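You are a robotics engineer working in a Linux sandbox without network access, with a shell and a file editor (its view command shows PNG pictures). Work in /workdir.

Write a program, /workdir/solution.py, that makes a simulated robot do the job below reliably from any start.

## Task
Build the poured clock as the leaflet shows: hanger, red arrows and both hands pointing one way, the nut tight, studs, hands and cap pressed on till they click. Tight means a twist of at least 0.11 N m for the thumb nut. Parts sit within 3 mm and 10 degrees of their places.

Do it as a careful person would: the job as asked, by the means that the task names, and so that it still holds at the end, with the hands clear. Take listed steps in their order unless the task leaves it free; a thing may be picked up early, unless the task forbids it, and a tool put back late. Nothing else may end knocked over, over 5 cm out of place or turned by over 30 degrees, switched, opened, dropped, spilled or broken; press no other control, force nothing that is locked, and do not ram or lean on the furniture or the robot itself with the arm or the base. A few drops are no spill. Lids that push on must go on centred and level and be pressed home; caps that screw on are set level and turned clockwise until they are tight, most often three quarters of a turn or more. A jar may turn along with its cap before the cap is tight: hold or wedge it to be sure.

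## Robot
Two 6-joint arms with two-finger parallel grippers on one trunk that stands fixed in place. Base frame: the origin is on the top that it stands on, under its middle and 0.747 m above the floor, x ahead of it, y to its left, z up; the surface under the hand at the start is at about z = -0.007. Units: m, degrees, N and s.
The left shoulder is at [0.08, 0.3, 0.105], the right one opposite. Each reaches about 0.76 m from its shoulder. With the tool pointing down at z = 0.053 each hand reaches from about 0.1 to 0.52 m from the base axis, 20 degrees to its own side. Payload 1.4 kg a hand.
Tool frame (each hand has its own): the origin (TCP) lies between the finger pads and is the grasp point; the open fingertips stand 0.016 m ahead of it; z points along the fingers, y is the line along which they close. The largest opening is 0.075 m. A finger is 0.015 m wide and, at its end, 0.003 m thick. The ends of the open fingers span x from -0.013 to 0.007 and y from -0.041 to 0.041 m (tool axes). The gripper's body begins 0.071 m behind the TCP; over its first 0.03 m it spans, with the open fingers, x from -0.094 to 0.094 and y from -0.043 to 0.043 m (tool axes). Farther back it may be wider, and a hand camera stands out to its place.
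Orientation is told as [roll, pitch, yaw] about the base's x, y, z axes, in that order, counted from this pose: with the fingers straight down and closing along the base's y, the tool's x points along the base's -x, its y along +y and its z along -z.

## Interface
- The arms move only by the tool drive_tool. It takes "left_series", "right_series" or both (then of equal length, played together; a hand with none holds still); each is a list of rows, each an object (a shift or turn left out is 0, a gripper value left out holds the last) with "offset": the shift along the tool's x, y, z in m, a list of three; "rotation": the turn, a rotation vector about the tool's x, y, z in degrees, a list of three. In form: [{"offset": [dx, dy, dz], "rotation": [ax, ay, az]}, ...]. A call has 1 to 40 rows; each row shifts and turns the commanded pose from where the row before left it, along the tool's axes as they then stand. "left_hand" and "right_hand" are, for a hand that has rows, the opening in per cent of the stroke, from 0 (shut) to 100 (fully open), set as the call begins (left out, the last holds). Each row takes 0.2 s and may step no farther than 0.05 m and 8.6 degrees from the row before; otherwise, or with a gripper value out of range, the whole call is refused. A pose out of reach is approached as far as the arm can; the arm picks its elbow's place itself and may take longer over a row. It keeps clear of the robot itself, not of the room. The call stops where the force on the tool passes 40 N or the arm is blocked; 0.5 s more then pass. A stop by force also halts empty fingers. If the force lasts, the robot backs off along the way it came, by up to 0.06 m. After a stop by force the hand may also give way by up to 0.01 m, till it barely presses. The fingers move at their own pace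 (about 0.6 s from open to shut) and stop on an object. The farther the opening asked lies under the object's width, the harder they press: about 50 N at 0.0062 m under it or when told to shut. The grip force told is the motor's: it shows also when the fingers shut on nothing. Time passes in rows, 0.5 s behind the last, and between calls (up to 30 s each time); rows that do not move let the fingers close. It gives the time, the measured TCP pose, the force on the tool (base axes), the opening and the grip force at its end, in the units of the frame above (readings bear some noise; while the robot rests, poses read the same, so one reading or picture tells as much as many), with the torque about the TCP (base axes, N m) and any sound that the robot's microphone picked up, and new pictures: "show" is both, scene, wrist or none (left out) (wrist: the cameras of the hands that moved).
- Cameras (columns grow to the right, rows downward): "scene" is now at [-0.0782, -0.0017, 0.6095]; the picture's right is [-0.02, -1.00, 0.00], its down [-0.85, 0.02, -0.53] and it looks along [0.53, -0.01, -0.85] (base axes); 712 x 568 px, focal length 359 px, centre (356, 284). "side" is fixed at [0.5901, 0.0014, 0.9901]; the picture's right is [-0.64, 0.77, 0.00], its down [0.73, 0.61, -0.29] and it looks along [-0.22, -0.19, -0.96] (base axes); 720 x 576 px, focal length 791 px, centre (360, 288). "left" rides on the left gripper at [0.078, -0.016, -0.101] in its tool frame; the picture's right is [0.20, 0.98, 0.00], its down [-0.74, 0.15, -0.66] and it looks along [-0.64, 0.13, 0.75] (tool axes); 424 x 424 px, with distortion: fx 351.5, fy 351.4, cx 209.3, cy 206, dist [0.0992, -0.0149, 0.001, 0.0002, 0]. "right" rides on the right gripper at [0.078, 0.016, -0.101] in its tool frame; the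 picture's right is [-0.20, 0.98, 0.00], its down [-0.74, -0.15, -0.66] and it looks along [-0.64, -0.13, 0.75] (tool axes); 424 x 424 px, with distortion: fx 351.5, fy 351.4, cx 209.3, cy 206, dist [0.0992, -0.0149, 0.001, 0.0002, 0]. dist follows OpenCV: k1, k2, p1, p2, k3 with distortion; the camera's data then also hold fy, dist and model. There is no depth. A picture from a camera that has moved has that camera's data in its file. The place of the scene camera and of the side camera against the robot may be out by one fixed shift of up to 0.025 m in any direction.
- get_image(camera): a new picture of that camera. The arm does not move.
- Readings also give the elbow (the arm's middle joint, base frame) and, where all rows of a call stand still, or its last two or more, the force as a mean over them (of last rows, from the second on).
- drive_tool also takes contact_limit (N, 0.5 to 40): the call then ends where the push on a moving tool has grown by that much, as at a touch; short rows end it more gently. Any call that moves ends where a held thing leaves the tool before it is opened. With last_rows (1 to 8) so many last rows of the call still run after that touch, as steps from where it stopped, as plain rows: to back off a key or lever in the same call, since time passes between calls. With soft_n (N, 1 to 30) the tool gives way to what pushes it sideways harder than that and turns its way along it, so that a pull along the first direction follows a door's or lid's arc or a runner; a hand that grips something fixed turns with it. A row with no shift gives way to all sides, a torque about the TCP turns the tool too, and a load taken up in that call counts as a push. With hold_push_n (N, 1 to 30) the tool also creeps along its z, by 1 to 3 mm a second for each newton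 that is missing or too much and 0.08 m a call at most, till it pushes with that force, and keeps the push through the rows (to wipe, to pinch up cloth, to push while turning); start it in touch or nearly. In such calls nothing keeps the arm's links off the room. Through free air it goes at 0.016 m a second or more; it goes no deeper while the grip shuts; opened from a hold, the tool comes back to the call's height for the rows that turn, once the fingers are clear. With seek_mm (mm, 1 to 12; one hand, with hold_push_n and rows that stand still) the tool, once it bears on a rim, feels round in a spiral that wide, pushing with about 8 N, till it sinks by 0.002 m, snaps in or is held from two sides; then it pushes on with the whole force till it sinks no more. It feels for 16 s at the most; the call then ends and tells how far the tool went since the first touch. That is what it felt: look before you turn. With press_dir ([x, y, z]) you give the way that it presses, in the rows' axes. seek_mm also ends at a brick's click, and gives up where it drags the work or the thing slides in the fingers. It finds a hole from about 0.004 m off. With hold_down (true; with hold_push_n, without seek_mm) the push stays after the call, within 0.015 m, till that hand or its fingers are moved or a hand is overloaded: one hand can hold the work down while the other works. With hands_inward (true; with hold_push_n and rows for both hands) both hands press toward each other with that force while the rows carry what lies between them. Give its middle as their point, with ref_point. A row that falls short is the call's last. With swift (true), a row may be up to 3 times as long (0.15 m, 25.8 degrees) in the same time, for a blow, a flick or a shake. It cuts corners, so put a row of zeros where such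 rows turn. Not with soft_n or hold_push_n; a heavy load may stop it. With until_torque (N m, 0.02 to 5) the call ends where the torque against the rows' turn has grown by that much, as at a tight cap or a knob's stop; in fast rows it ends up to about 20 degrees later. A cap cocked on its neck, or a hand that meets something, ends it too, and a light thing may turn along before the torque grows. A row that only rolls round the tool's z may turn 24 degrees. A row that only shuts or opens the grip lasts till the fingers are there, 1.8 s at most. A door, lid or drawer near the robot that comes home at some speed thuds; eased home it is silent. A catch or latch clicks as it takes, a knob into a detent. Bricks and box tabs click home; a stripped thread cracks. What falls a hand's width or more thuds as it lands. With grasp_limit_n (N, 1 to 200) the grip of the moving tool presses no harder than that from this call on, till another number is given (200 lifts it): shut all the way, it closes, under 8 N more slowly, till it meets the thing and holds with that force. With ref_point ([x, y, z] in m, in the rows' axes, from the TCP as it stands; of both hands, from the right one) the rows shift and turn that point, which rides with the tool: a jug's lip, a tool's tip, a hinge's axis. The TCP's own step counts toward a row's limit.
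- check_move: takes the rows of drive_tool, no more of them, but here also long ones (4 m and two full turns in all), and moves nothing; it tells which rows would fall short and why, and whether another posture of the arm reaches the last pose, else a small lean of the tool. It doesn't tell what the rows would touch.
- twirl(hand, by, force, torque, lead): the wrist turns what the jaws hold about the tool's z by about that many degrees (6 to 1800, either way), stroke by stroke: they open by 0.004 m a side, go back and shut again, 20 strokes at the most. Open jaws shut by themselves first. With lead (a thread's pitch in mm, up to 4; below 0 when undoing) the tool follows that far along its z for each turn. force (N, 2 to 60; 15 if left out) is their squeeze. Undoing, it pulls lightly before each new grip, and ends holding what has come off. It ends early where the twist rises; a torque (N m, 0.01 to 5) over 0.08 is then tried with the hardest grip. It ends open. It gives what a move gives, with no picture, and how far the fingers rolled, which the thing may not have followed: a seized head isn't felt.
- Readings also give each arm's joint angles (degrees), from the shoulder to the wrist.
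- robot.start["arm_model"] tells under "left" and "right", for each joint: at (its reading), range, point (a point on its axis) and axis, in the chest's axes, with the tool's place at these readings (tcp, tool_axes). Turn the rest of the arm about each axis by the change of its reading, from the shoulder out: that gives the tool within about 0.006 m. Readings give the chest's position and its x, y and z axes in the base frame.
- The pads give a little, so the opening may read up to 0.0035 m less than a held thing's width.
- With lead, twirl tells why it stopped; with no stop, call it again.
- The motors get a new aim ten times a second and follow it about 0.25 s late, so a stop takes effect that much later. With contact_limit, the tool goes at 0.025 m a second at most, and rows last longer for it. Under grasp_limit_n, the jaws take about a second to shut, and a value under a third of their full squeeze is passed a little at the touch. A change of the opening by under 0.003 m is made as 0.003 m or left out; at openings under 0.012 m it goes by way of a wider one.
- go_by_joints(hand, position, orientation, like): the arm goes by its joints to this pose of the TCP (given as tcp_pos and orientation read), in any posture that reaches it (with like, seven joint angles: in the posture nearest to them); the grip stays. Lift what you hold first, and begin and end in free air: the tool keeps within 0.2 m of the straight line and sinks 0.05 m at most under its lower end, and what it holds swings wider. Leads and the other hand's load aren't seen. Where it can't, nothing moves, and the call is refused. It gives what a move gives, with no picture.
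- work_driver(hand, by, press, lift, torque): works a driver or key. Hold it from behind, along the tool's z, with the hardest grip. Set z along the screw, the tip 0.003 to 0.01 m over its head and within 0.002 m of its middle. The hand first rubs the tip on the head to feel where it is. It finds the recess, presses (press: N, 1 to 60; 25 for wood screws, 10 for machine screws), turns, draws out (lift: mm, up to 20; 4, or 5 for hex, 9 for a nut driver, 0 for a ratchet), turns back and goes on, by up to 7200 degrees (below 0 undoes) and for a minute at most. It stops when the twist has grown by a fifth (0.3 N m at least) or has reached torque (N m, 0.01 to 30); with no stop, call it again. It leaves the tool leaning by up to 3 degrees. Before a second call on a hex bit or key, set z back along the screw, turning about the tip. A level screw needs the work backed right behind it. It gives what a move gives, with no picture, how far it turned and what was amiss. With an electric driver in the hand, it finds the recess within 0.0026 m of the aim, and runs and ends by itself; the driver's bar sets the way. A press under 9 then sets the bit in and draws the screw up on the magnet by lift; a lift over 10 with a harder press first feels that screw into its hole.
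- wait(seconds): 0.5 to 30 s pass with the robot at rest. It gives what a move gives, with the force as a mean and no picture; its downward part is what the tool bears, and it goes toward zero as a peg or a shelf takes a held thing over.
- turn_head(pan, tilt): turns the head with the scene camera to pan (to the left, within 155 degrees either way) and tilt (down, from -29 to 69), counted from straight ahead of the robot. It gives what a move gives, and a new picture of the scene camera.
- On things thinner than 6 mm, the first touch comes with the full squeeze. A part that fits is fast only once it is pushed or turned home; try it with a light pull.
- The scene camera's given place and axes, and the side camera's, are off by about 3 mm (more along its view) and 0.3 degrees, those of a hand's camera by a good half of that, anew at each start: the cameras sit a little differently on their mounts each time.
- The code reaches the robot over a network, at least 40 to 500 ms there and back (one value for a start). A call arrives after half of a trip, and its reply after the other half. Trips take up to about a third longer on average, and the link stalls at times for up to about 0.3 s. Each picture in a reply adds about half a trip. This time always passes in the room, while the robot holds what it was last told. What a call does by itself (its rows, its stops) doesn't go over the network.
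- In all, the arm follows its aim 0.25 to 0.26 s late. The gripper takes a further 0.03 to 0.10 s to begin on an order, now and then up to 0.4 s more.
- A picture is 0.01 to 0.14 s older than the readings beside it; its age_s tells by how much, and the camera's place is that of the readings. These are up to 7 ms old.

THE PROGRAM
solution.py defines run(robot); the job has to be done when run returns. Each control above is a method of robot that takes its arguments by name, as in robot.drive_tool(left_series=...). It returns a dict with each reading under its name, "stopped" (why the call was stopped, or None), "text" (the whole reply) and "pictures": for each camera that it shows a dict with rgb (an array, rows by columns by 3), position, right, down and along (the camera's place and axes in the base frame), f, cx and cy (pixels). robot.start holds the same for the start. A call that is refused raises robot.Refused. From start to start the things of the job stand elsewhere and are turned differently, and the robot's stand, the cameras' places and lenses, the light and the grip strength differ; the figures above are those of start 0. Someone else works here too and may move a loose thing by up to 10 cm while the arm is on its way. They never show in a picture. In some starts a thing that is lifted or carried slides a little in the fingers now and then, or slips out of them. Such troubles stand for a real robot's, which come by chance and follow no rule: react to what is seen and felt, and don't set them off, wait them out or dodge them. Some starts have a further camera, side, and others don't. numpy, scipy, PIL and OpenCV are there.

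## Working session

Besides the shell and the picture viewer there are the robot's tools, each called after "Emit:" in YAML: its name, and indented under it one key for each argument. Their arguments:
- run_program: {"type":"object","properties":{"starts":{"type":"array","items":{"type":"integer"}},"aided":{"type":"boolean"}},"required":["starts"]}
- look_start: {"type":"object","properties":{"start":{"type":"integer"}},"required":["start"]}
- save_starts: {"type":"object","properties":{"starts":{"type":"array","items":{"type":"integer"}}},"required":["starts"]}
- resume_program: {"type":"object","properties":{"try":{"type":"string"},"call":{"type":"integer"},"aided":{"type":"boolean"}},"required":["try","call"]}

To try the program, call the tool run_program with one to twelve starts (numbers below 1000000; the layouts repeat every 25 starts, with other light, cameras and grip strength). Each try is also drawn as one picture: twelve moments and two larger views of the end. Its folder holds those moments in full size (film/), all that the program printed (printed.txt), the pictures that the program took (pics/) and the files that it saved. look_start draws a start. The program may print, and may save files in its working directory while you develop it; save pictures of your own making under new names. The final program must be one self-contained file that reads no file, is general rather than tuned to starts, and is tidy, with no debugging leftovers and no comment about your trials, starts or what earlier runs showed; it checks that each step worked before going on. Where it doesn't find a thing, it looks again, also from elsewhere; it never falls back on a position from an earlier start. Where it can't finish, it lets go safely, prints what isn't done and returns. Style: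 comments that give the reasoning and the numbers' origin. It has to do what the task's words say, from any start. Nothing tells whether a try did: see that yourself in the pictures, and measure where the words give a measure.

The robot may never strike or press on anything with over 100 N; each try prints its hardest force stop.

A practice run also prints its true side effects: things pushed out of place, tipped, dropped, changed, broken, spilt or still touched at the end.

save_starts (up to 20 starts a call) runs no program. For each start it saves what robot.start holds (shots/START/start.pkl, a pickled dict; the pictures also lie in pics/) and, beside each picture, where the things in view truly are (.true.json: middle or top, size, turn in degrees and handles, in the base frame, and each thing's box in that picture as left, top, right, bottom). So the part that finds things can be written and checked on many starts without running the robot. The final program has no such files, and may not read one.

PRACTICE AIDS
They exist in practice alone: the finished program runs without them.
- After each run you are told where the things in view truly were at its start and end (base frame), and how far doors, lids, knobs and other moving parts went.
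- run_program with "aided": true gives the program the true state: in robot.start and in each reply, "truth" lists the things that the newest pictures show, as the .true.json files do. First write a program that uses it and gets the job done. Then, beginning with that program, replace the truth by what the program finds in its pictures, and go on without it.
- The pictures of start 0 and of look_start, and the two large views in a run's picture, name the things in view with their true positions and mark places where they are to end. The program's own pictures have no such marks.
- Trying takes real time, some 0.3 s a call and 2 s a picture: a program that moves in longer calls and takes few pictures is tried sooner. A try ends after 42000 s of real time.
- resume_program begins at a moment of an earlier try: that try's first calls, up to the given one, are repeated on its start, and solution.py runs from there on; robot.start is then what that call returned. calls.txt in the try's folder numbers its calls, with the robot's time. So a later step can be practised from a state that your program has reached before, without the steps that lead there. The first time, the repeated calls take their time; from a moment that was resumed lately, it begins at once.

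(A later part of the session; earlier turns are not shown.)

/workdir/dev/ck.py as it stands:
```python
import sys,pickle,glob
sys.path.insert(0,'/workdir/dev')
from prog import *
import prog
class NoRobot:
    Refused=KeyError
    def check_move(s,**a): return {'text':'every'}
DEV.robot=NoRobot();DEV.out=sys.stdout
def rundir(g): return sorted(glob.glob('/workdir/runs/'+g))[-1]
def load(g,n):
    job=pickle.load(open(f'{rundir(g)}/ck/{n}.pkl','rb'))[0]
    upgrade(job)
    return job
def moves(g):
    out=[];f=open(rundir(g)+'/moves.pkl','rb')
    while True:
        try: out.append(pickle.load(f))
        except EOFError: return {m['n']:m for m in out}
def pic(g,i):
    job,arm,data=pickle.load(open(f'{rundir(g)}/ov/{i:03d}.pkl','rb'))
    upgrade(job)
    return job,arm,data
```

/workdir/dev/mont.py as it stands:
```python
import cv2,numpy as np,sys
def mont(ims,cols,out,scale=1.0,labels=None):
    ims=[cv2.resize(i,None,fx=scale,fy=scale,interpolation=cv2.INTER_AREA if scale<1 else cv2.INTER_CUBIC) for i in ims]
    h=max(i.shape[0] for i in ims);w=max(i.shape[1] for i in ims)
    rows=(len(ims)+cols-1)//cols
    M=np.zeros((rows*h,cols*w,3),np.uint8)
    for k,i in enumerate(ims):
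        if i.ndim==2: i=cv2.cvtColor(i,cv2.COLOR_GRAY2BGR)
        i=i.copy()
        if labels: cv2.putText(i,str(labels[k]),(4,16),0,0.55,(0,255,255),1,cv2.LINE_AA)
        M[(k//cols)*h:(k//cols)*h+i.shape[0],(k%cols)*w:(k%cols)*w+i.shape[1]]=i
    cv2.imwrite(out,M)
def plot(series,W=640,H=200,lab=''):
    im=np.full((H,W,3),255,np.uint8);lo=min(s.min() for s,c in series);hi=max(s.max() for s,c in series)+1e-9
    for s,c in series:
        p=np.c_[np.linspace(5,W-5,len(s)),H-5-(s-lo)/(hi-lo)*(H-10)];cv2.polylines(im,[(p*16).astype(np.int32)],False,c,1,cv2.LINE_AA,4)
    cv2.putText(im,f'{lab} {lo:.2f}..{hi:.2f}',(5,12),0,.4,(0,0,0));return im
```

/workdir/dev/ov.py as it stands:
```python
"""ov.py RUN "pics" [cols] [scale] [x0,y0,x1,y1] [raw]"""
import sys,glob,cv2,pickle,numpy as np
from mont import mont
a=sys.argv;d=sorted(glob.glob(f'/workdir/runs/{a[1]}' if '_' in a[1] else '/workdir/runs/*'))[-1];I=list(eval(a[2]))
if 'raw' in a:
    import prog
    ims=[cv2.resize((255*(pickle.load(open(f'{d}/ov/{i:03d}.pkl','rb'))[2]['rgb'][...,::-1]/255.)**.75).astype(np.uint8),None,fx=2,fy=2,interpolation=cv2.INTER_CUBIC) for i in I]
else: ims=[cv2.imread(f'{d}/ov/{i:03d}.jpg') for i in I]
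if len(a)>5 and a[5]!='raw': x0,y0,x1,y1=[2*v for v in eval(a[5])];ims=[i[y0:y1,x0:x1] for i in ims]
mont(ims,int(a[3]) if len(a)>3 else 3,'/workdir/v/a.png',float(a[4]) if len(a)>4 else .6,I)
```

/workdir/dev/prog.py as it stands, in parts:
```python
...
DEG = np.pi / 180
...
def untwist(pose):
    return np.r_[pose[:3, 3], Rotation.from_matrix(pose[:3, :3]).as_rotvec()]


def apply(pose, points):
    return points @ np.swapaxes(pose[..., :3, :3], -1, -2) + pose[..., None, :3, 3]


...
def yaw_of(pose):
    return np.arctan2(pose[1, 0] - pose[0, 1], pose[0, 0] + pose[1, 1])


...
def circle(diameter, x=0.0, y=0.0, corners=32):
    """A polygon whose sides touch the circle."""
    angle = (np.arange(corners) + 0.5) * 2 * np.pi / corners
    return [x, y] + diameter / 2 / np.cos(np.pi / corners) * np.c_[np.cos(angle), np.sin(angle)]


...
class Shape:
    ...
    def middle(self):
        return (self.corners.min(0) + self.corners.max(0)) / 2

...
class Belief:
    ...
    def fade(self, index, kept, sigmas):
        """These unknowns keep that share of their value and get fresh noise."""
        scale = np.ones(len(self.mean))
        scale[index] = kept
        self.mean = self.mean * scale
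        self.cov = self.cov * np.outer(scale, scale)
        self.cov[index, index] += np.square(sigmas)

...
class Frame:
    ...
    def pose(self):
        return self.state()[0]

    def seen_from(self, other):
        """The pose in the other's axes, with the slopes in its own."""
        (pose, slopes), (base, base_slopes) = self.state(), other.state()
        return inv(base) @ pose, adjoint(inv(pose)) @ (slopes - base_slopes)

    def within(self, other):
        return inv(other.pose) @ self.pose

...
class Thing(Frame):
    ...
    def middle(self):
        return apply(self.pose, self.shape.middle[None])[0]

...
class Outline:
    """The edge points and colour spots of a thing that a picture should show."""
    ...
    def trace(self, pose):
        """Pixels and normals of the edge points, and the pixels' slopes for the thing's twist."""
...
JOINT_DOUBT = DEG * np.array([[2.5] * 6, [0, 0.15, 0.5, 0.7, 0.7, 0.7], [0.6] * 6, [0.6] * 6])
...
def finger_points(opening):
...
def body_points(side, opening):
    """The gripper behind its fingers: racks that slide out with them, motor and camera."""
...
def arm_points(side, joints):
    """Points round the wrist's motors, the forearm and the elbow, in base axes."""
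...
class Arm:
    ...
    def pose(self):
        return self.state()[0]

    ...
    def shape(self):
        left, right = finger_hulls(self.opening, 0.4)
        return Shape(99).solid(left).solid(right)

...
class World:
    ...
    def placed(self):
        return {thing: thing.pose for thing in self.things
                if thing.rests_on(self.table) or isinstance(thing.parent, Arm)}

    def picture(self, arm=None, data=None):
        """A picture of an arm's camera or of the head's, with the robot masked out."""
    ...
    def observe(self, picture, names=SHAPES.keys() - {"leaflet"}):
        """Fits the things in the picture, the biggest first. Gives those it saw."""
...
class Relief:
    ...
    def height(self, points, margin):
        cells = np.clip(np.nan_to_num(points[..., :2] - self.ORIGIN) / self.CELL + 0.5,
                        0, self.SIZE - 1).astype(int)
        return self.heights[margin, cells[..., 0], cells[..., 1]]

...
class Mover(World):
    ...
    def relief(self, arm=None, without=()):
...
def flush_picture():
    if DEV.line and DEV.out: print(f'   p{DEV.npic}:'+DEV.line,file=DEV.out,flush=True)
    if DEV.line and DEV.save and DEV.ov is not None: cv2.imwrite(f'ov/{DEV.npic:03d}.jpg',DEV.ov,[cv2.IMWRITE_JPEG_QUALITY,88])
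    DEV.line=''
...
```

Emit:
run_program:
  starts: [0,10,11,14,15,20]
  aided: true

```text
start 0: the program ran to its end; ended at 1326 s after 747 calls; force stops 0; side effects: clock hour is still touched; picture: runs/048_start0/film.png
truly, at the start (base frame, m): clock holder middle [0.371, 0.011, 0.01], turned -53.0 degrees; clock movement middle [0.315, -0.196, 0.022], turned -53.0 degrees; steel hanger middle [0.57, -0.124, 0.012], turned -48.0 degrees; rubber washer middle [0.467, -0.217, 0.013], turned -138.0 degrees; poured dial middle [0.213, -0.055, 0.031], turned -116.0 degrees; steel washer middle [0.5, -0.254, 0.012], turned -138.0 degrees; thumb nut middle [0.534, -0.291, 0.015], turned -138.0 degrees; hour stud middle [0.638, -0.319, 0.0], turned 139.0 degrees; hour stud middle [0.446, -0.341, 0.0], turned 168.0 degrees; hour stud middle [0.555, -0.325, 0.008], turned 13.0 degrees; hour stud middle [0.401, -0.176, 0.0], turned 38.0 degrees; hour hand middle [0.627, -0.16, 0.015], turned 132.0 degrees; minute hand middle [0.65, -0.207, 0.015], turned 132.0 degrees; red cap middle [0.269, -0.144, -0.001], turned -133.0 degrees; parts board middle [0.57, -0.205, 0.006], turned -48.0 degrees; leaflet middle [0.591, 0.107, 0.126], turned -43.0 degrees
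truly, at the end (base frame, m): clock holder middle [0.371, 0.011, 0.01], turned -53.0 degrees; clock movement middle [0.361, 0.003, 0.034], turned -53.0 degrees; steel hanger middle [0.379, 0.018, 0.023], turned -48.0 degrees; rubber washer middle [0.361, 0.002, 0.025], turned -103.0 degrees; poured dial middle [0.361, 0.002, 0.029], turned -46.0 degrees; steel washer middle [0.361, 0.002, 0.032], turned -90.0 degrees; thumb nut middle [0.361, 0.003, 0.037], turned -105.0 degrees; hour stud middle [0.402, -0.041, 0.034], turned 173.0 degrees; hour stud middle [0.319, 0.046, 0.034], turned -130.0 degrees; hour stud middle [0.317, -0.039, 0.034], turned 58.0 degrees; hour stud middle [0.404, 0.044, 0.034], turned 62.0 degrees; hour hand middle [0.263, -0.306, 0.377], turned 113.0 degrees; minute hand middle [0.65, -0.207, 0.015], turned 132.0 degrees; red cap middle [0.269, -0.144, -0.001], turned -133.0 degrees
the hour hand does not go into its place
the hour hand does not go into its place
the hour hand can't be set down as it is held
Stopping: the hour hand could not be put in its place.
Not done: hour hand, minute hand, cap

start 10: the program ran to its end; ended at 912 s after 664 calls; force stops 0; side effects: none; picture: runs/048_start10/film.png
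truly, at the start (base frame, m): clock holder middle [0.389, 0.05, 0.014], turned 110.0 degrees; clock movement middle [0.268, 0.36, 0.027], turned -34.0 degrees; steel hanger middle [0.426, -0.151, 0.017], turned -92.0 degrees; rubber washer middle [0.287, -0.145, 0.018], turned 178.0 degrees; poured dial middle [0.429, 0.308, 0.036], turned -166.0 degrees; steel washer middle [0.285, -0.195, 0.017], turned 178.0 degrees; thumb nut middle [0.283, -0.245, 0.02], turned 178.0 degrees; hour stud middle [0.232, 0.001, 0.005], turned 13.0 degrees; hour stud middle [0.197, -0.217, 0.005], turned 71.0 degrees; hour stud middle [0.171, -0.117, 0.005], turned -118.0 degrees; hour hand middle [0.441, -0.217, 0.019], turned 88.0 degrees; minute hand middle [0.425, -0.266, 0.019], turned 88.0 degrees; wooden puck middle [0.429, 0.308, 0.016], turned 154.0 degrees; parts board middle [0.37, -0.209, 0.011], turned -92.0 degrees; leaflet middle [0.643, 0.11, 0.131], turned -93.0 degrees
truly, at the end (base frame, m): clock holder middle [0.389, 0.05, 0.014], turned 110.0 degrees; clock movement middle [0.402, 0.054, 0.039], turned 111.0 degrees; steel hanger middle [0.38, 0.046, 0.028], turned 110.0 degrees; rubber washer middle [0.402, 0.054, 0.03], turned -174.0 degrees; poured dial middle [0.401, 0.054, 0.034], turned 111.0 degrees; steel washer middle [0.401, 0.054, 0.037], turned -155.0 degrees; thumb nut middle [0.402, 0.054, 0.042], turned -161.0 degrees; hour stud middle [0.38, 0.11, 0.038], turned 45.0 degrees; hour stud middle [0.423, -0.002, 0.038], turned -158.0 degrees; hour stud middle [0.345, 0.033, 0.038], turned -87.0 degrees; hour stud middle [0.457, 0.076, 0.038], turned -1.0 degrees; hour hand middle [0.386, 0.049, 0.052], turned 110.0 degrees; minute hand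 middle [0.373, 0.044, 0.059], turned 110.0 degrees; red cap middle [0.402, 0.054, 0.068], turned -177.0 degrees; parts board middle [0.37, -0.209, 0.011], turned -92.0 degrees; wooden puck middle [0.429, 0.308, 0.016], turned 154.0 degrees
The clock is built.

start 11: the program ran to its end; ended at 920 s after 649 calls; force stops 0; side effects: none; picture: runs/048_start11/film.png
truly, at the start (base frame, m): clock holder middle [0.383, 0.171, 0.01], turned -8.0 degrees; clock movement middle [0.212, 0.19, 0.022], turned 83.0 degrees; steel hanger middle [0.455, -0.069, 0.013], turned -94.0 degrees; rubber washer middle [0.316, -0.058, 0.013], turned 176.0 degrees; poured dial middle [0.346, 0.355, 0.031], turned -152.0 degrees; steel washer middle [0.312, -0.108, 0.013], turned 176.0 degrees; thumb nut middle [0.308, -0.158, 0.016], turned 176.0 degrees; hour stud middle [0.482, -0.26, 0.001], turned -77.0 degrees; hour stud middle [0.252, -0.191, 0.001], turned 128.0 degrees; hour stud middle [0.233, 0.076, 0.001], turned 81.0 degrees; hour stud middle [0.21, 0.032, 0.001], turned -116.0 degrees; hour hand middle [0.467, -0.135, 0.015], turned 86.0 degrees; minute hand middle [0.45, -0.184, 0.015], turned 86.0 degrees; red cap middle [0.261, 0.0, 0.0], turned 72.0 degrees; parts board middle [0.396, -0.125, 0.006], turned -94.0 degrees; leaflet middle [0.65, 0.022, 0.127], turned -87.0 degrees
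truly, at the end (base frame, m): clock holder middle [0.383, 0.171, 0.01], turned -8.0 degrees; clock movement middle [0.382, 0.158, 0.034], turned -7.0 degrees; steel hanger middle [0.386, 0.182, 0.023], turned -10.0 degrees; rubber washer middle [0.382, 0.158, 0.026], turned -153.0 degrees; poured dial middle [0.382, 0.158, 0.029], turned -10.0 degrees; steel washer middle [0.382, 0.158, 0.033], turned -152.0 degrees; thumb nut middle [0.382, 0.158, 0.038], turned -173.0 degrees; hour stud middle [0.441, 0.148, 0.034], turned -38.0 degrees; hour stud middle [0.372, 0.099, 0.034], turned 119.0 degrees; hour stud middle [0.392, 0.217, 0.034], turned 122.0 degrees; hour stud middle [0.323, 0.168, 0.034], turned -74.0 degrees; hour hand middle [0.465, -0.137, 0.015], turned 86.0 degrees; minute hand middle [0.45, -0.184, 0.015], turned 86.0 degrees; red cap middle [0.261, 0.0, 0.0], turned 72.0 degrees; wooden puck middle [0.346, 0.356, 0.011], turned 168.0 degrees
the hour hand is not seen where it should be
the hour hand is not seen where it should be
the right hand does not get to where it is sent
Stopping: the hour hand could not be put in its place.
Not done: hour hand, minute hand, cap

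start 14: the program ran to its end; ended at 1237 s after 1041 calls; force stops 0; side effects: none; picture: runs/048_start14/film.png
truly, at the start (base frame, m): clock holder middle [0.269, 0.113, 0.01], turned 23.0 degrees; clock movement middle [0.102, 0.07, 0.022], turned 118.0 degrees; steel hanger middle [0.347, -0.124, 0.012], turned -94.0 degrees; rubber washer middle [0.208, -0.115, 0.013], turned 176.0 degrees; poured dial middle [0.262, 0.315, 0.031], turned -170.0 degrees; steel washer middle [0.205, -0.165, 0.012], turned 176.0 degrees; thumb nut middle [0.202, -0.215, 0.015], turned 176.0 degrees; hour stud middle [0.125, -0.248, 0.0], turned -57.0 degrees; hour stud middle [0.106, -0.061, 0.0], turned -60.0 degrees; hour stud middle [0.456, -0.123, 0.0], turned -143.0 degrees; hour stud middle [0.466, -0.031, 0.0], turned 3.0 degrees; hour hand middle [0.36, -0.19, 0.015], turned 86.0 degrees; minute hand middle [0.343, -0.239, 0.015], turned 86.0 degrees; red cap middle [0.421, 0.049, -0.001], turned 73.0 degrees; wooden puck middle [0.262, 0.315, 0.011], turned 150.0 degrees; parts board middle [0.289, -0.18, 0.006], turned -94.0 degrees
truly, at the end (base frame, m): clock holder middle [0.269, 0.113, 0.01], turned 23.0 degrees; clock movement middle [0.274, 0.102, 0.034], turned 23.0 degrees; steel hanger middle [0.261, 0.123, 0.023], turned 31.0 degrees; rubber washer middle [0.273, 0.102, 0.025], turned -144.0 degrees; poured dial middle [0.273, 0.102, 0.029], turned 22.0 degrees; steel washer middle [0.273, 0.102, 0.032], turned -137.0 degrees; thumb nut middle [0.274, 0.102, 0.037], turned -131.0 degrees; hour stud middle [0.329, 0.124, 0.034], turned -101.0 degrees; hour stud middle [0.251, 0.158, 0.035], turned -16.0 degrees;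 hour stud middle [0.296, 0.046, 0.034], turned -100.0 degrees; hour stud middle [0.218, 0.08, 0.034], turned -15.0 degrees; hour hand middle [0.268, 0.117, 0.047], turned 22.0 degrees; minute hand middle [0.262, 0.13, 0.054], turned 23.0 degrees; red cap middle [0.274, 0.102, 0.063], turned 85.0 degrees; wooden puck middle [0.264, 0.312, 0.011], turned 150.0 degrees; parts board middle [0.289, -0.18, 0.006], turned -94.0 degrees
the right hand does not get to where it is sent
the minute hand went down beside its place
the right hand does not get to where it is sent
the cap went down beside its place
The clock is built.

start 15: the program ran to its end; ended at 943 s after 648 calls; force stops 0; side effects: none; picture: runs/048_start15/film.png
truly, at the start (base frame, m): clock holder middle [0.455, -0.176, 0.015], turned -131.0 degrees; clock movement middle [0.313, -0.241, 0.027], turned -136.0 degrees; steel hanger middle [0.608, -0.267, 0.017], turned -38.0 degrees; rubber washer middle [0.522, -0.377, 0.018], turned -128.0 degrees; poured dial middle [0.26, 0.018, 0.036], turned -64.0 degrees; steel washer middle [0.562, -0.408, 0.017], turned -128.0 degrees; thumb nut middle [0.601, -0.438, 0.021], turned -128.0 degrees; hour stud middle [0.752, -0.44, 0.005], turned -51.0 degrees; hour stud middle [0.625, -0.486, 0.013], turned 173.0 degrees; hour stud middle [0.738, -0.355, 0.005], turned -109.0 degrees; hour hand middle [0.67, -0.293, 0.02], turned 142.0 degrees; minute hand middle [0.701, -0.335, 0.02], turned 142.0 degrees; red cap middle [0.187, -0.229, 0.005], turned -34.0 degrees; parts board middle [0.622, -0.347, 0.011], turned -38.0 degrees; wooden puck middle [0.26, 0.018, 0.016], turned -104.0 degrees; leaflet middle [0.641, -0.028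, 0.131], turned -39.0 degrees
truly, at the end (base frame, m): clock holder middle [0.455, -0.176, 0.015], turned -131.0 degrees; clock movement middle [0.445, -0.168, 0.039], turned -131.0 degrees; steel hanger middle [0.463, -0.184, 0.028], turned -129.0 degrees; rubber washer middle [0.444, -0.169, 0.03], turned -100.0 degrees; poured dial middle [0.444, -0.169, 0.034], turned -130.0 degrees; steel washer middle [0.444, -0.169, 0.037], turned -98.0 degrees; thumb nut middle [0.445, -0.168, 0.042], turned -100.0 degrees; hour stud middle [0.343, -0.205, 0.005], turned -115.0 degrees; hour stud middle [0.625, -0.486, 0.013], turned 173.0 degrees; hour stud middle [0.738, -0.355, 0.005], turned -109.0 degrees; hour hand middle [0.67, -0.293, 0.02], turned 142.0 degrees; minute hand middle [0.701, -0.335, 0.02], turned 142.0 degrees; red cap middle [0.187, -0.229, 0.005], turned -34.0 degrees
the right arm stopped: stopped in row 1 (right hand): the held thing left the tool; the commanded pose is now the measured one
the stud has left the fingers
the right hand does not get to where it is sent
no hand can take the stud
Stopping: the stud could not be put in its place.
Not done: stud, stud, stud, stud, hour hand, minute hand, cap

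start 20: the program ran to its end; ended at 275 s after 236 calls; force stops 0; side effects: none; picture: runs/048_start20/film.png
truly, at the start (base frame, m): clock holder middle [0.496, -0.216, 0.015], turned -40.0 degrees; clock movement middle [0.148, -0.194, 0.027], turned 162.0 degrees; steel hanger middle [0.615, -0.357, 0.017], turned -44.0 degrees; rubber washer middle [0.518, -0.457, 0.018], turned -134.0 degrees; poured dial middle [0.3, -0.035, 0.036], turned -72.0 degrees; steel washer middle [0.554, -0.492, 0.018], turned -134.0 degrees; thumb nut middle [0.59, -0.527, 0.021], turned -134.0 degrees; hour stud middle [0.66, -0.251, 0.006], turned -15.0 degrees; hour stud middle [0.361, -0.185, 0.006], turned -158.0 degrees; hour stud middle [0.731, -0.499, 0.006], turned -61.0 degrees; hour stud middle [0.647, -0.299, 0.006], turned 136.0 degrees; hour hand middle [0.674, -0.39, 0.02], turned 136.0 degrees; minute hand middle [0.7, -0.435, 0.02], turned 136.0 degrees; red cap middle [0.293, -0.258, 0.005], turned 109.0 degrees; wooden puck middle [0.3, -0.035, 0.016], turned -112.0 degrees; leaflet middle [0.578, 0.024, 0.131], turned -43.0 degrees
truly, at the end (base frame, m): clock holder middle [0.496, -0.216, 0.015], turned -40.0 degrees; clock movement middle [0.148, -0.194, 0.027], turned 162.0 degrees; steel hanger middle [0.615, -0.357, 0.017], turned -44.0 degrees; rubber washer middle [0.518, -0.457, 0.018], turned -134.0 degrees; poured dial middle [0.3, -0.035, 0.036], turned -72.0 degrees; steel washer middle [0.554, -0.492, 0.018], turned -134.0 degrees; thumb nut middle [0.59, -0.527, 0.021], turned -134.0 degrees; hour stud middle [0.66, -0.251, 0.006], turned -15.0 degrees; hour stud middle [0.361, -0.185, 0.006], turned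 -158.0 degrees; hour stud middle [0.731, -0.499, 0.006], turned -61.0 degrees; hour stud middle [0.647, -0.299, 0.006], turned 136.0 degrees; hour hand middle [0.674, -0.39, 0.02], turned 136.0 degrees; minute hand middle [0.7, -0.435, 0.02], turned 136.0 degrees; red cap middle [0.293, -0.258, 0.005], turned 109.0 degrees
no hand can take the movement
no hand can take the movement
no hand can take the movement
Stopping: the movement could not be put in its place.
Not done: movement, hanger, rubber washer, dial, steel washer, thumb nut, stud, stud, stud, stud, hour hand, minute hand, cap
```

```bash
cd /workdir/dev; ./G 048_start0 "plan hour" "TROUBLE" t | cut -c1-700; ./G 048_start0 "put rubber" "put thumb" t | cut -c1-200 | head -20; grep stroke ../runs/048_start0/log.txt | awk '{printf "%s ", $NF}'
```

```text
plan hour hand right lean 40 way 24 tip 0 cost 7 pick 0.7 7 stations
in hand [-0.2 0.04 0.87 -0.24 0.79 -1.32]
hour hand [628 -159 46] yaw 130 tilt 1 | est [635 -162.6 45.8] yaw 131.1 tilt 1.5
== held hour hand call 524 real 1190s [1.8 5.7 5.8] ~ [2.2 2.6 5.9] [2.3 2.1 6.0] ~ [2.5 -0.0 5.7] [0.8 2.2 6.0] ~ [0.3 0.3 5.8] [0.8 2.5 6.2] ~ [1.0 0.7 5.7] [-0.5 1.6 6.2] ~ [0.3 -1.4 6.0] ~ [-0.6 -3.3 5.7] [0.0 1.6 6.0] ~ [0.4 -0.7 5.8] ~ [-0.0 -0.4 5.9] [-0.3 1.9 6.2] ~ [-0.8 0.0 6.5] ~ [-1.6 -0.9 5.9] [0.0 1.5 6.2] ~ [0.0 -0.6 6.1] ~ [-1.0 -2.2 5.7] [0.4 1.9 6.4] ~ [-0.9 0.3 6.3] [-2.1 1.9 6.4] ~ [-1.9 -0.1 6.1] [1.3 1.4 6.2] ~ [0.3 -1.1 6.0] [-1.4 1.9 6.3] ~ [-0.6 -0.1 6.1] [1.2 3.3 6.0] ~ [0.9 1.3 5.9] [-1.0 1.5 6.4] ~ [-1.5 -0.8 6.1] ~ [-2.2 -2.4 6.0] [0.1 0.4 6.4] ~ [-0.8 -1.9 6.0] ~ [-0.4 -3.9 6.1] [1.0 2.0 6.5] ~ [-0.0 0.8 6.1]
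TROUBLE the hour hand does not go into its place
== put rubber washer call 136 real 173s
plan dial left lean 90 way 4 tip 5 cost 5 pick 1.8 1 stations
dial [211 -59 68] yaw -120 tilt 29 | est [219.6 -61.1 68.4] yaw -116.7 tilt 29
== held dial call 156 real 195s [0.1 -0.0 26.5] [-0.1 0.6 16.2] [0.0 0.0 13.5]
dial [359 4 29] yaw -51 tilt 0 | est [368.8 1.2 28.7] yaw -51.5 tilt 0
== put dial call 190 real 259s
spin 2.7
dial [359 4 29] yaw -51 tilt 0 | est [368.8 1.2 28.7] yaw -51.5 tilt 0
plan steel washer right lean 16 way 5 tip 0 cost 1 pick 0.1 1 stations
in hand [-0.35 -0.79 -0.99 0.16 -0.01 0.08]
steel washer [499 -253 44] yaw -138 tilt 1 | est [506 -258 43.2] yaw -48.3 tilt 0.2
== held steel washer call 206 real 277s [-0.4 -0.3 24.8] [-1.0 -0.1 13.9] [-0.8 0 12.3] ~ [0.0 -0.3 3.5]
steel washer [360 4 32] yaw -94 tilt 0 | est [368.8 0.6 32.1] yaw -4.7 tilt 0.3
== put steel washer call 221 real 325s
plan thumb nut right lean 16 way 5 tip 0 cost 0.4 pick 0.2 1 stations
in hand [-0.39 -0.7 -0.07 -0.17 -0.03 0.1]
thumb nut [535 -292 52] yaw -138 tilt 0 | est [541.3 -296.5 51.6] yaw -48.3 tilt 0.3
== held thumb nut call 232 real 337s [0.8 0.1 18.5] [0.1 -0.4 6.5] [-0.5 -0.4 0.7]
thumb nut [360 4 43] yaw -96 tilt 0 | est [366.9 3.5 42.8] yaw -4.2 tilt 0.2
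== put thumb nut call 245 real 358s
2.8 3.4 4.2 4.7 4.0 4.6 4.5 4.3 4.2 6.1 6.2 5.9 
```

```bash
cd /workdir/dev; ./G 048_start0 "held hour" "TROUBLE" cp | cut -c1-150 | head -16; cat > clr.py <<'X'
from ck import *
import sys
job,arm,data=pic(sys.argv[1],int(sys.argv[2]));R=job.relief(arm)
print('tool',arm.pose[:3].round(2).tolist(),'table',job.table.pose[2,3].round(1),'q',(arm.joints/DEG).round())
b=apply(arm.pose,body_points(arm.side,arm.opening));f=apply(arm.pose,finger_points(arm.opening));a=arm_points(arm.side,arm.true_joints)
for n,p in(('body',b),('fing',f),('arm',a)):
    c=p[:,2]-R.height(p,0);i=c.argmin();print(n,round(c[i],1),p[i].round(),apply(inv(arm.pose),p[i][None]).round())
X

```

```text
== held hour hand call 524 real 1190s
c529 r 23r at [136.1 64.4 29.2] lag [2.3 0.8 -4] F [0 1 1] op 13.1
p199:hour(75 .87 m1.4)
c531 r 3r at [137.8 65 14.4] lag [3.5 0.2 -4.5] F [0 1 0] op 13.1
p200:hour(75 .91 m1.2)
c533 r 2r at [141.1 66.5 14.6] lag [1.6 -0.8 -4.9] F [-1 -1 1] op 13.1
p201:hour(77 .86 m1)
c535 r 5r at [141.9 71.7 13.7] lag [0.7 -6.1 -11.5] F [-1 -0 2] op 13.1
p202:hour(76 .78 m1) hour(78 .91 m0.4)* [1.8 5.7 5.8]
c537 r 12r at [142.3 68.9 13.8] lag [-1.6 -12.9 -16.1] F [-1 1 3] op 13.1 ~
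p203:hour(76 .89 m0.7) [2.2 2.6 5.9]
c539 r 7r at [142.5 68.4 13.9] lag [-0.4 -4.2 -9.6] F [-1 -1 2] op 13.1
p204:hour(76 .92 m0.9) [2.3 2.1 6.0]
c541 r 12r at [142.7 66.4 13.6] lag [-1 -13.6 -15.5] F [-1 0 1] op 13.1 ~
p205:hour(78 .92 m0.9) [2.5 -0.0 5.7]
c543 r 7r at [141.2 68.5 13.8] lag [-1.3 -4.5 -9.8] F [-0 -0 2] op 13.1
```

```bash
cd /workdir/dev; ./E clr.py 048_start0 202; ./E ov.py 048_start0 "[199,202]" 2 .5; ./E <<'X'
from ck import *
M=moves('048_start0')
for n in (531,535,537,541): print(M[n]['F'],M[n]['T'],((M[n]['cmd']-M[n]['q'])/DEG).round(1))
X
```

```text
tool [[0.02, -1.0, -0.03, 141.9], [-0.75, -0.04, 0.66, 71.69], [-0.66, 0.01, -0.75, 13.74]] table -7.2 q [ 75.   6. 131.   1. -11. -12.]
body 25.2 [135. -57.  18.] [[ 94.  11. -88.]]
fing 5.1 [151.  76.  -2.] [[  7. -10.  14.]]
arm 130.8 [174. -20. 124.] [[  -3.  -28. -144.]]
[0.2, 0.6, 0.0] [0.01, 0.05, 0.02] [-0.4  0.8  0.4 -1.2  0.2  0. ]
[-1.3, -0.4, 2.0] [0.06, 0.01, -0.02] [-0.2  1.3  0.4  0.4  0.3 -0.1]
[-0.7, 1.4, 2.9] [0.0, -0.02, -0.01] [0.  1.4 0.7 1.8 0.7 0.1]
[-0.9, 0.2, 1.3] [0.03, -0.03, -0.01] [-0.   1.3  0.5  2.3  0.9  0.1]
```

View /workdir/v/a.png

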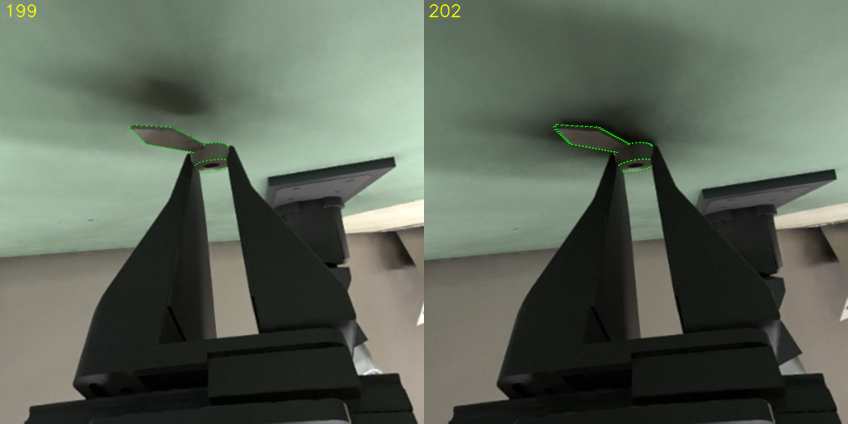

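```bash
cd /workdir/dev; ./G 048_start14 "put hanger" "put thumb" t | grep -E "^(hanger|dial|spin|plan dial|TROU)" | cut -c1-110; ./G 048_start14 "put thumb" "plan stud" t | grep -E "^(spin|stroke)" | awk '{printf "%s%s ", substr($1,2,1), $NF}'; ./G 048_start14 "held hanger" "put hanger" t | tail -2;  ./G 048_start14 "plan minute" zzz m | cut -c1-420
```

```text
plan dial right lean 90 way 28 tip 2 cost 25 pick 2.5 2 stations
dial [259 316 61] yaw -170 tilt 19 | est [254.5 313.8 63.8] yaw -170.4 tilt 19.2
dial [271 328 31] yaw 141 tilt 0 | est [265.7 324.9 31.9] yaw 139.1 tilt 0.1
plan dial right lean 90 way 35 tip 4 cost 15.2 pick 2.3 2 stations
dial [272 328 60] yaw 142 tilt 26 | est [266.9 326.3 61.9] yaw 140.1 tilt 25.3
dial [264 322 31] yaw 99 tilt 0 | est [260.1 320.1 32.1] yaw 99.5 tilt 0.4
plan dial right lean 90 way 3 tip 4 cost 5.4 pick 2.2 1 stations
dial [262 324 62] yaw 96 tilt 25 | est [256.9 321.2 63.9] yaw 98.4 tilt 25.1
dial [273 101 29] yaw 24 tilt 0 | est [270.8 98.7 29.2] yaw 24.5 tilt 0.2
spin 2
dial [273 101 29] yaw 24 tilt 0 | est [270.8 98.7 29.2] yaw 24.5 tilt 0.2
t2.2 t1.9 t1.8 t2.1 t1.9 t1.5 t1.2 t0.9 t-0.1 t-0.8 t0.3 hanger [263 123 23] yaw 25 tilt 0 | est [260.7 121.4 23.7] yaw 25.5 tilt 0.3
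== put hanger call 237 real 187s
plan minute hand right lean 8 way 28 tip 0 cost 1 pick 0 1 stations miss [-3.8 0.2 -0.5] miss [-2.5 1.0 0.1] miss [-1.3 1 -0.0]
in hand [-0.35 1.37 -0.38 0.24 -0.26 -1.66]
== held minute hand call 885 real 1335s miss [-4 1.3 -0.4] miss [-3.3 0.8 -0.1] miss [-2.8 0.4 -0.3] miss [-2.1 -0.2 0.5] miss [-1.5 0.3 0.6] [1.8 0.6 13.0] ~ [2.7 1.2 12.9] ~ [15.0 -7.9 -1.9] [12.8 -5.3 -4.0]
TROUBLE the minute hand went down beside its place
== trouble call 905 real 1370s miss [-7.2 3.3 0.6] miss [-5.6 1.2 1.0] miss [-5.4 1.4 0.8] miss [-5.1 1.9 0.6] miss [-5.0 2.3 0.9] miss [-5.1 2.3 -0.6] miss [-5.7 2.0 -0.6]
TROUBLE the right hand does not get to where it is sent
== trouble call 930 real 1402s miss [-7.7 2.3 2.0] miss [-8.1 3.0 0.6] miss [-4.3 2.7 1.1] miss [-3.2 2.1 0.3] miss [-2.5 1.9 0.2] miss [-2.8 1.9 0.0] miss [-1.9 2.0 -0.0] [1.8 -1.9 13.3] ~ [2.8 -1.1 13.2] ledge -1.7 [0.1 0.6 10.9] ~ [0.6 -0.0 8.1] [-0.4 0.9 2.7]
c976 r 5r at [278.6 93.5 65.9] lag [-3.4 -13.5 -25.6] F [-0 1 6] op 13.1 {'heard': 'snap'}
press 8 True 70
== put minute hand call 980 real 1491s
plan cap left lean 12 way 31 tip 0 cost 0.9 pick 0.8 1 stations miss [-0.8 1.3 -1.9] miss [0.8 0.5 0.7]
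in hand [0.93 -0.92 -0.64 -0.15 -0.2 0.18]
== held cap call 994 real 1503s miss [-0.9 1.5 0.2] miss [-0.4 1.2 0.9] [0.6 -1.2 5.1] ~ [0.3 -0.3 5.2] ~ [4.9 -4.5 0.1] [5.0 -4.6 0.1]
TROUBLE the cap went down beside its place
== trouble call 1008 real 1533s miss [0.2 1.5 -0.6] miss [-0.5 0.2 1.0] [0.7 -0.5 5.1] ~ [-0.3 0.6 1.4] [0.2 0.1 1.0]
c1033 l 5r at [270 100.3 75.1] lag [-17.7 18.8 -31] F [-1 1 18] op 11 {'heard': 'snap'}
press 20 True 14
== put cap call 1037 real 1588s
end 1041 calls 330 pictures real 1591s
```

```bash
cd /workdir/dev; ./G 048_start11 "plan hour" zzz mp hou,boa,min | cut -c1-200
```

```text
plan hour hand left lean 42 way 26 tip 0 cost 3.3 pick 0.2 1 stations
p202:hour!(104 .62 m3.1) hour!(101 .61 m3.1) minu!(78 .50 m3.7) minu!(81 .54 m3.6) boar(44 .70 m4.4) boar!(37 .61 m2.8)
TROUBLE the hour hand is not seen where it should be
== trouble call 600 real 1041s
p203:
p204:boar(462 .94 m0.8) hour(62 .90 m0.5) minu(56 .93 m0.4)
p205:boar(139 .88 m1.5) minu(112 .96 m0.6) hour(105 .95 m1.2)
plan hour hand left lean 46 way 27 tip 0 cost 5.8 pick 0.2 1 stations
p206:hour!(105 .57 m2) hour!(107 .51 m2.3) minu!(77 .45 m2.3) minu!(76 .43 m2.4) boar(56 .69 m2.2) boar(49 .67 m3.6)
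TROUBLE the hour hand is not seen where it should be
== trouble call 616 real 1054s
p207:
p208:boar(466 .95 m1.1) hour(61 .93 m0.4) minu(60 .93 m0.2)
p209:boar(153 .84 m1.3) minu(118 .97 m0.7) hour(106 .93 m0.6)
plan hour hand right lean 36 way 3 tip 4 cost 6.4 pick 0.2 1 stations
p210:boar(245 .79 m3.5) boar(244 .81 m2.6) hour(114 .86 m2)
p211:boar(235 .82 m1.8) boar(233 .80 m1.5) minu(111 .80 m1.6) minu(110 .86 m0.8) hour(112 .88 m1.2) hour(112 .91 m0.7)
p212:boar(227 .75 m1.4) boar(227 .78 m1.3) minu(115 .88 m0.9) hour(90 .81 m0.8) hour(82 .89 m0.7) miss [0.2 -3.8 -3.6]
p213:boar(226 .75 m1.2) boar(230 .76 m1) minu(116 .84 m0.9) hour(86 .81 m1.2) hour(89 .88 m1) miss [-0.0 -3.3 -3.9]
p214:boar(230 .76 m1) boar(228 .75 m0.6) minu(115 .82 m1) minu(113 .84 m0.5) hour(89 .75 m1.3) hour(87 .87 m1.2)* miss [-0.0 -3.0 -4.1]
p215:boar(228 .71 m1.2) boar(226 .76 m1.1) minu(116 .80 m1.1) minu(116 .80 m0.8) hour(89 .87 m0.7) hour(92 .88 m0.6) miss [-0.2 -2.5 -3.9]
p216:boar(224 .75 m1.1) boar(228 .76 m0.9) minu(117 .82 m1) hour(91 .89 m0.9) hour(88 .84 m0.6) miss [-0.0 -2.6 -3.9]
p217:boar(224 .78 m0.8) boar(226 .78 m0.6) minu(116 .77 m0.6) minu(116 .73 m0.4) hour(92 .90 m0.8) hour(92 .84 m0.6) miss [-0.0 -2.7 -3.8]
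p218:boar(222 .79 m0.8) boar(222 .80 m0.7) minu(116 .87 m1.5) hour(92 .87 m1.3) hour(92 .86 m0.8) miss [0.0 -2.8 -3.8]
TROUBLE the right hand does not get to where it is sent
== trouble call 645 real 1084s
end 649 calls 218 pictures real 1089s
```

```bash
cd /workdir/dev; ./E ov.py 048_start11 "[202,204,216]" 3 .52 20,0,404,330
```

```text
(no output)
```

View /workdir/v/a.png

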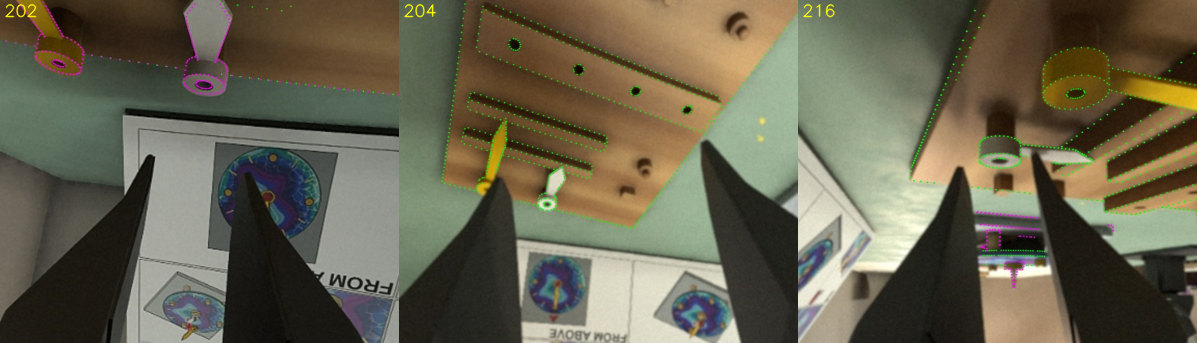

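```bash
cd /workdir/dev; ./E clr.py 048_start11 216; ./E <<'X'
from ck import *
job,arm,data=pic('048_start11',216);h=job.kit['hour hand']
f=apply(inv(h.pose)@arm.pose,finger_points(arm.opening)[:12]);print(f.round(1)[f[:,1]>0].tolist())
M=moves('048_start11')
for n in sorted(M):
    if 632<n<644: print(n,M[n]['F'],M[n]['T'],((M[n]['cmd']-M[n]['q'])/DEG).round(1))
for i in (202,206):
  for extra in (0,.3,.6):
    job,arm,data=pic('048_start11',i);h=job.kit['hour hand'];p0=(inv(h.pose)@arm.pose)
    _,sl=h.seen_from(arm);print(np.sqrt(np.diag(sl@job.belief.cov@sl.T))*[1,1,1,57,57,57])
    job.belief.fade(arm.play,1,np.full(6,extra*DEG));job.observe(job.picture(arm,data));flush_picture()
    print(extra,(inv(h.pose)@arm.pose)[:3,3]-p0[:3,3])
X
```

```text
tool [[0.41, -0.9, -0.16, 499.0], [-0.69, -0.42, 0.59, -139.02], [-0.6, -0.13, -0.79, 28.93]] table -8.5 q [  11.   44.   68.   73.  -38. -102.]
body 47.9 [ 533. -265.   40.] [[ 94.  21. -88.]]
fing -0.3 [ 488. -141.   12.] [[ 7. 13. 14.]]
arm 128.3 [ 595. -146.  153.] [[ -30. -100. -117.]]
[[3.3, 15.8, 8.7], [1.9, 18.4, 8.3], [-0.3, 13.2, 5.5], [-1.7, 15.8, 5.0], [-3.9, 10.6, 2.2], [-5.3, 13.1, 1.8]]
634 [-3.6, 0.2, 1.0] [0.02, 0.01, -0.01] [-0.8  0.1  1.6 -1.   1.  -0.5]
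636 [-0.9, 0.2, 1.1] [-0.01, 0.03, -0.01] [-0.7  0.2  1.7 -1.   1.1 -0.3]
638 [2.2, 0.6, 3.0] [-0.02, 0.04, 0.03] [-0.7 -0.4  1.9 -1.1  1.2 -0.1]
640 [1.5, 0.3, 1.3] [-0.03, 0.06, 0.01] [-0.6 -0.2  1.7 -0.9  1.4 -0. ]
642 [2.2, -0.5, 2.4] [0.0, 0.03, 0.03] [-0.5 -0.1  1.6 -0.7  1.5 -0. ]
[1.85 1.61 1.97 0.3  0.36 0.31]
   p1:  hour!(104 0.62 0.1 m3.1) hour!(101 0.61 0.1 m3.1) minu!(78 0.50 0.9 m3.7) minu!(81 0.54 0.9 m3.6) boar(44 0.70 0.8 m4.4) boar!(37 0.61 0.8 m2.8)
0 [ 5.11 -4.27  3.48]
[1.85 1.61 1.97 0.3  0.36 0.31]
   p2:  hour!(101 0.62 0.1 m2.2) hour!(105 0.58 0.1 m2.8) minu!(80 0.56 0.9 m2.1) minu!(79 0.57 0.9 m2.1) boar(44 0.70 0.8 m2.3) boar!(38 0.63 0.8 m1.9)
0.3 [ 5.33 -4.32  3.5 ]
[1.85 1.61 1.97 0.3  0.36 0.31]
   p3:  hour!(101 0.70 0.1 m2.3) hour(100 0.77 0.1 m2.3) minu!(80 0.57 0.9 m1.7) minu(79 0.66 0.9 m1.5) boar(43 0.68 0.8 m1.3) boar!(37 0.63 0.8 m1.2)
0.6 [ 5.41 -4.28  3.55]
[1.87 1.59 1.9  0.29 0.36 0.29]
   p4:  hour!(105 0.57 0.1 m2.0) hour!(107 0.51 0.1 m2.3) minu!(77 0.45 0.9 m2.3) minu!(76 0.43 0.9 m2.4) boar(56 0.69 0.9 m2.2) boar(49 0.67 0.9 m3.6)
0 [ 1.09 -1.05  2.9 ]
[1.87 1.59 1.9  0.29 0.36 0.29]
   p5:  hour!(104 0.57 0.1 m2.2) hour!(109 0.62 0.1 m2.9) minu!(75 0.52 0.9 m1.5) minu!(77 0.47 0.9 m1.8) boar!(55 0.62 0.9 m1.5) boar(51 0.82 0.9 m3.4)*
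0.3 [  0.31 -11.57  -1.43]
[1.87 1.59 1.9  0.29 0.36 0.29]
   p6:  hour!(109 0.70 0.1 m2.7) hour!(110 0.71 0.1 m2.2) minu(73 0.64 0.9 m1.6) minu(74 0.68 0.9 m1.9) boar(51 0.75 0.9 m2.0) boar(51 0.75 0.8 m2.9)
0.6 [ 2.81 -4.02  1.92]
```

```bash
cd /workdir/dev; ./E <<'X'
from ck import *
from mont import mont
ims=[]
for i,extra in ((202,0.6),(202,1.5),(206,1.5)):
    job,arm,data=pic('048_start11',i);h=job.kit['hour hand'];p0=(inv(h.pose)@arm.pose)
    job.belief.fade(arm.play,1,np.full(6,extra*DEG));P=job.picture(arm,data);job.observe(P);flush_picture()
    print(extra,untwist(inv(p0)@inv(h.pose)@arm.pose)*[1,1,1,57,57,57], (arm.joints/DEG).round())
    im=cv2.resize(data['rgb'][...,::-1],None,fx=4,fy=4,interpolation=cv2.INTER_CUBIC)
    for t in (h,job.kit['minute hand'],job.kit['board']):
        for u in Outline(P,t,job.placed()).trace(t.within(P.camera))[0]: cv2.circle(im,tuple(np.round(((u+.5)*4-.5)).astype(int)),1,(0,255,0),-1)
    ims.append(im[:440,140:1100])
mont(ims[:2],1,'/workdir/v/a.png',.9,[0,1])
M=moves('048_start11');print([(n,M[n]['rows'],M[n]['t']) for n in M if 590<n<604])
X
```

```text
   p1:  hour!(101 0.70 0.1 m2.3) hour(100 0.77 0.1 m2.3) minu!(80 0.57 0.9 m1.7) minu(79 0.66 0.9 m1.5) boar(43 0.68 0.8 m1.3) boar!(37 0.63 0.8 m1.2)
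0.6 [-4.85  6.04 -0.36 -0.62 -0.39 -0.1 ] [-49.  65.  26.  56. -23. -27.]
   p2:  hour(97 0.78 0.1 m1.3) hour(101 0.79 0.1 m1.1) minu(80 0.81 0.9 m3.7) minu(80 0.79 0.9 m3.2) boar!(39 0.56 0.8 m2.6) boar(40 0.85 0.8 m0.6)*
1.5 [-6.96  4.03  6.78  0.22 -1.34  0.21] [-49.  65.  26.  56. -23. -27.]
   p3:  hour(103 0.84 0.1 m2.1) hour(107 0.79 0.1 m1.6) minu(69 0.84 0.9 m4.1) boar!(49 0.63 0.9 m2.5) boar(51 0.73 0.8 m2.3)
1.5 [-7.18  0.56  9.9   0.91 -0.75  0.18] [-51.  67.  23.  59. -32. -36.]
[(591, 5, 841.5), (592, 5, 843.0), (593, 3, 844.2), (594, 7, 846.2), (597, 18, 851.0), (599, 20, 855.7), (601, 3, 857.2), (602, 12, 860.2), (603, 11, 863.1)]
```

View /workdir/v/a.png

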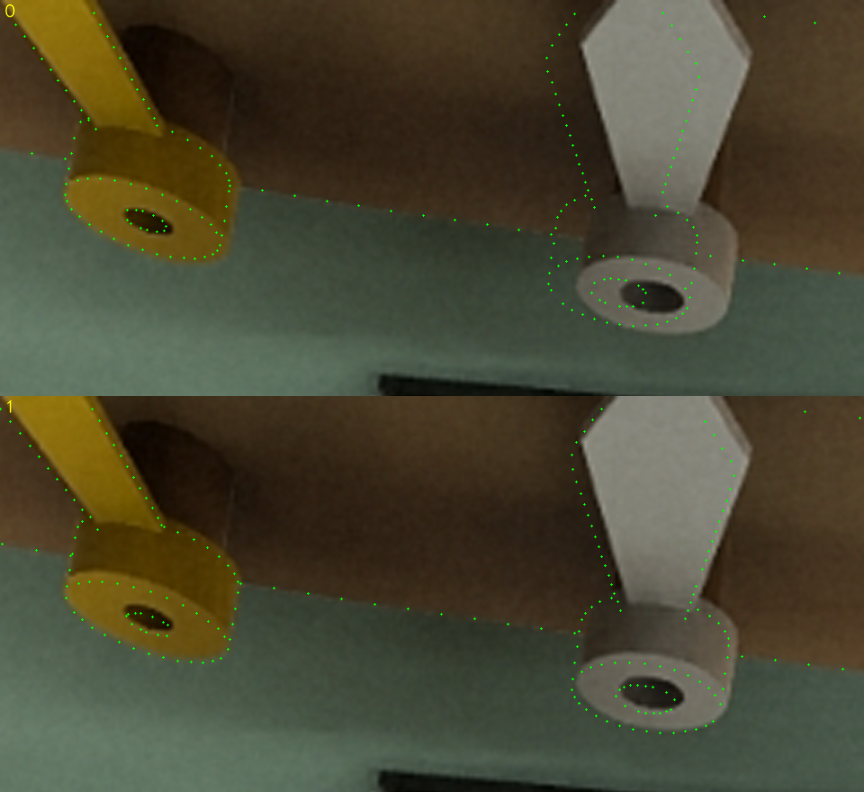

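```bash
cd /workdir/dev; ./E <<'X'
from ck import *
out=[]
for i in list(range(8,219,1)):
    try: job,arm,data=pickle.load(open(f'/workdir/runs/048_start11/ov/{i:03d}.pkl','rb'))
    except Exception: continue
    if arm is None: continue
    p=apply(inv(arm.reading),np.array([data['position']])*1e3)[0]-[78,-16*arm.side,-101]
    out.append((i,*p))
out=np.array(out);d=norm(out[:,1:]-np.median(out[:,1:],0),axis=1);print(np.percentile(d,[50,90,99]),out[d>1.0].round(1))
for i in (12,60,120,200,202):
    job,arm,data=pic('048_start11',i)
    a=job.arms[0];print(i,(job.belief.mean[a.terms]/JOINT_DOUBT.clip(1e-9)).round(1).tolist(),job.belief.mean[a.foot].round(1))
    print('  board',job.kit['board'].pose[:3,3].round(1),round(yaw_of(job.kit['board'].pose)/DEG,1),'holder',apply(job.kit['holder'].pose,job.kit['holder'].shape.middle[None]).round(1))
X
```

```text
[0.4  0.77 1.14] [[ 10.   -1.5   1.1  -0.2]
 [ 14.   -1.1   1.1  -0.3]
 [ 90.   -0.3   0.5  -1. ]
 [141.   -2.2  -0.1   1.1]
 [208.   -1.8   1.7   0.3]]
12 [[0.2, -0.3, -0.1, -1.7, 0.4, -0.4], [0.0, 0.7, 0.0, -0.0, 0.1, 0.0], [0.2, 0.8, 0.6, -0.8, -0.4, 1.0], [0.2, 0.8, 0.4, -0.2, 0.0, -0.7]] [-1.9 -2.7  0.6]
  board [ 409.8 -127.    -5.8] -94.7 holder [[398.8 167.8  10.7]]
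60 [[0.2, -0.3, -0.1, -2.2, 0.3, -0.5], [0.0, 0.6, 0.5, 0.3, 0.5, 0.0], [0.0, 0.6, 0.2, -0.1, -1.2, 0.3], [-0.4, 1.2, 0.9, -0.1, 0.0, 0.0]] [-4.9 -1.3  2.6]
  board [ 410.8 -126.    -8.6] -94.3 holder [[397.1 169.4   7.7]]
120 [[0.2, -0.2, -0.2, -2.1, 0.3, -0.6], [0.0, 0.4, 0.4, 0.6, 0.2, -0.0], [0.4, 1.1, 0.3, 0.6, 0.5, 1.0], [0.7, 1.4, 0.4, -1.7, 1.6, 0.4]] [-5.8 -0.6  2.1]
  board [ 410.7 -126.3   -8.4] -94.2 holder [[396.5 169.5   8. ]]
200 [[0.2, -0.2, -0.3, -2.1, 0.3, -0.6], [0.0, 0.4, 0.5, 0.5, 0.5, 0.1], [0.4, 1.0, 0.5, 0.6, 0.3, 1.0], [0.5, 1.4, 0.2, -1.8, 1.9, 0.8]] [-5.6 -0.6  2. ]
  board [ 411.2 -126.7   -8.6] -94.2 holder [[397.2 169.6   7.6]]
202 [[0.2, -0.2, -0.3, -2.1, 0.3, -0.6], [0.0, 0.4, 0.5, 0.5, 0.4, 0.1], [0.4, 1.0, 0.5, 0.6, 0.3, 1.0], [0.5, 1.4, 0.2, -1.8, 1.9, 0.8]] [-5.6 -0.6  2. ]
  board [ 411.2 -126.7   -8.6] -94.2 holder [[397.3 169.5   7.6]]
```

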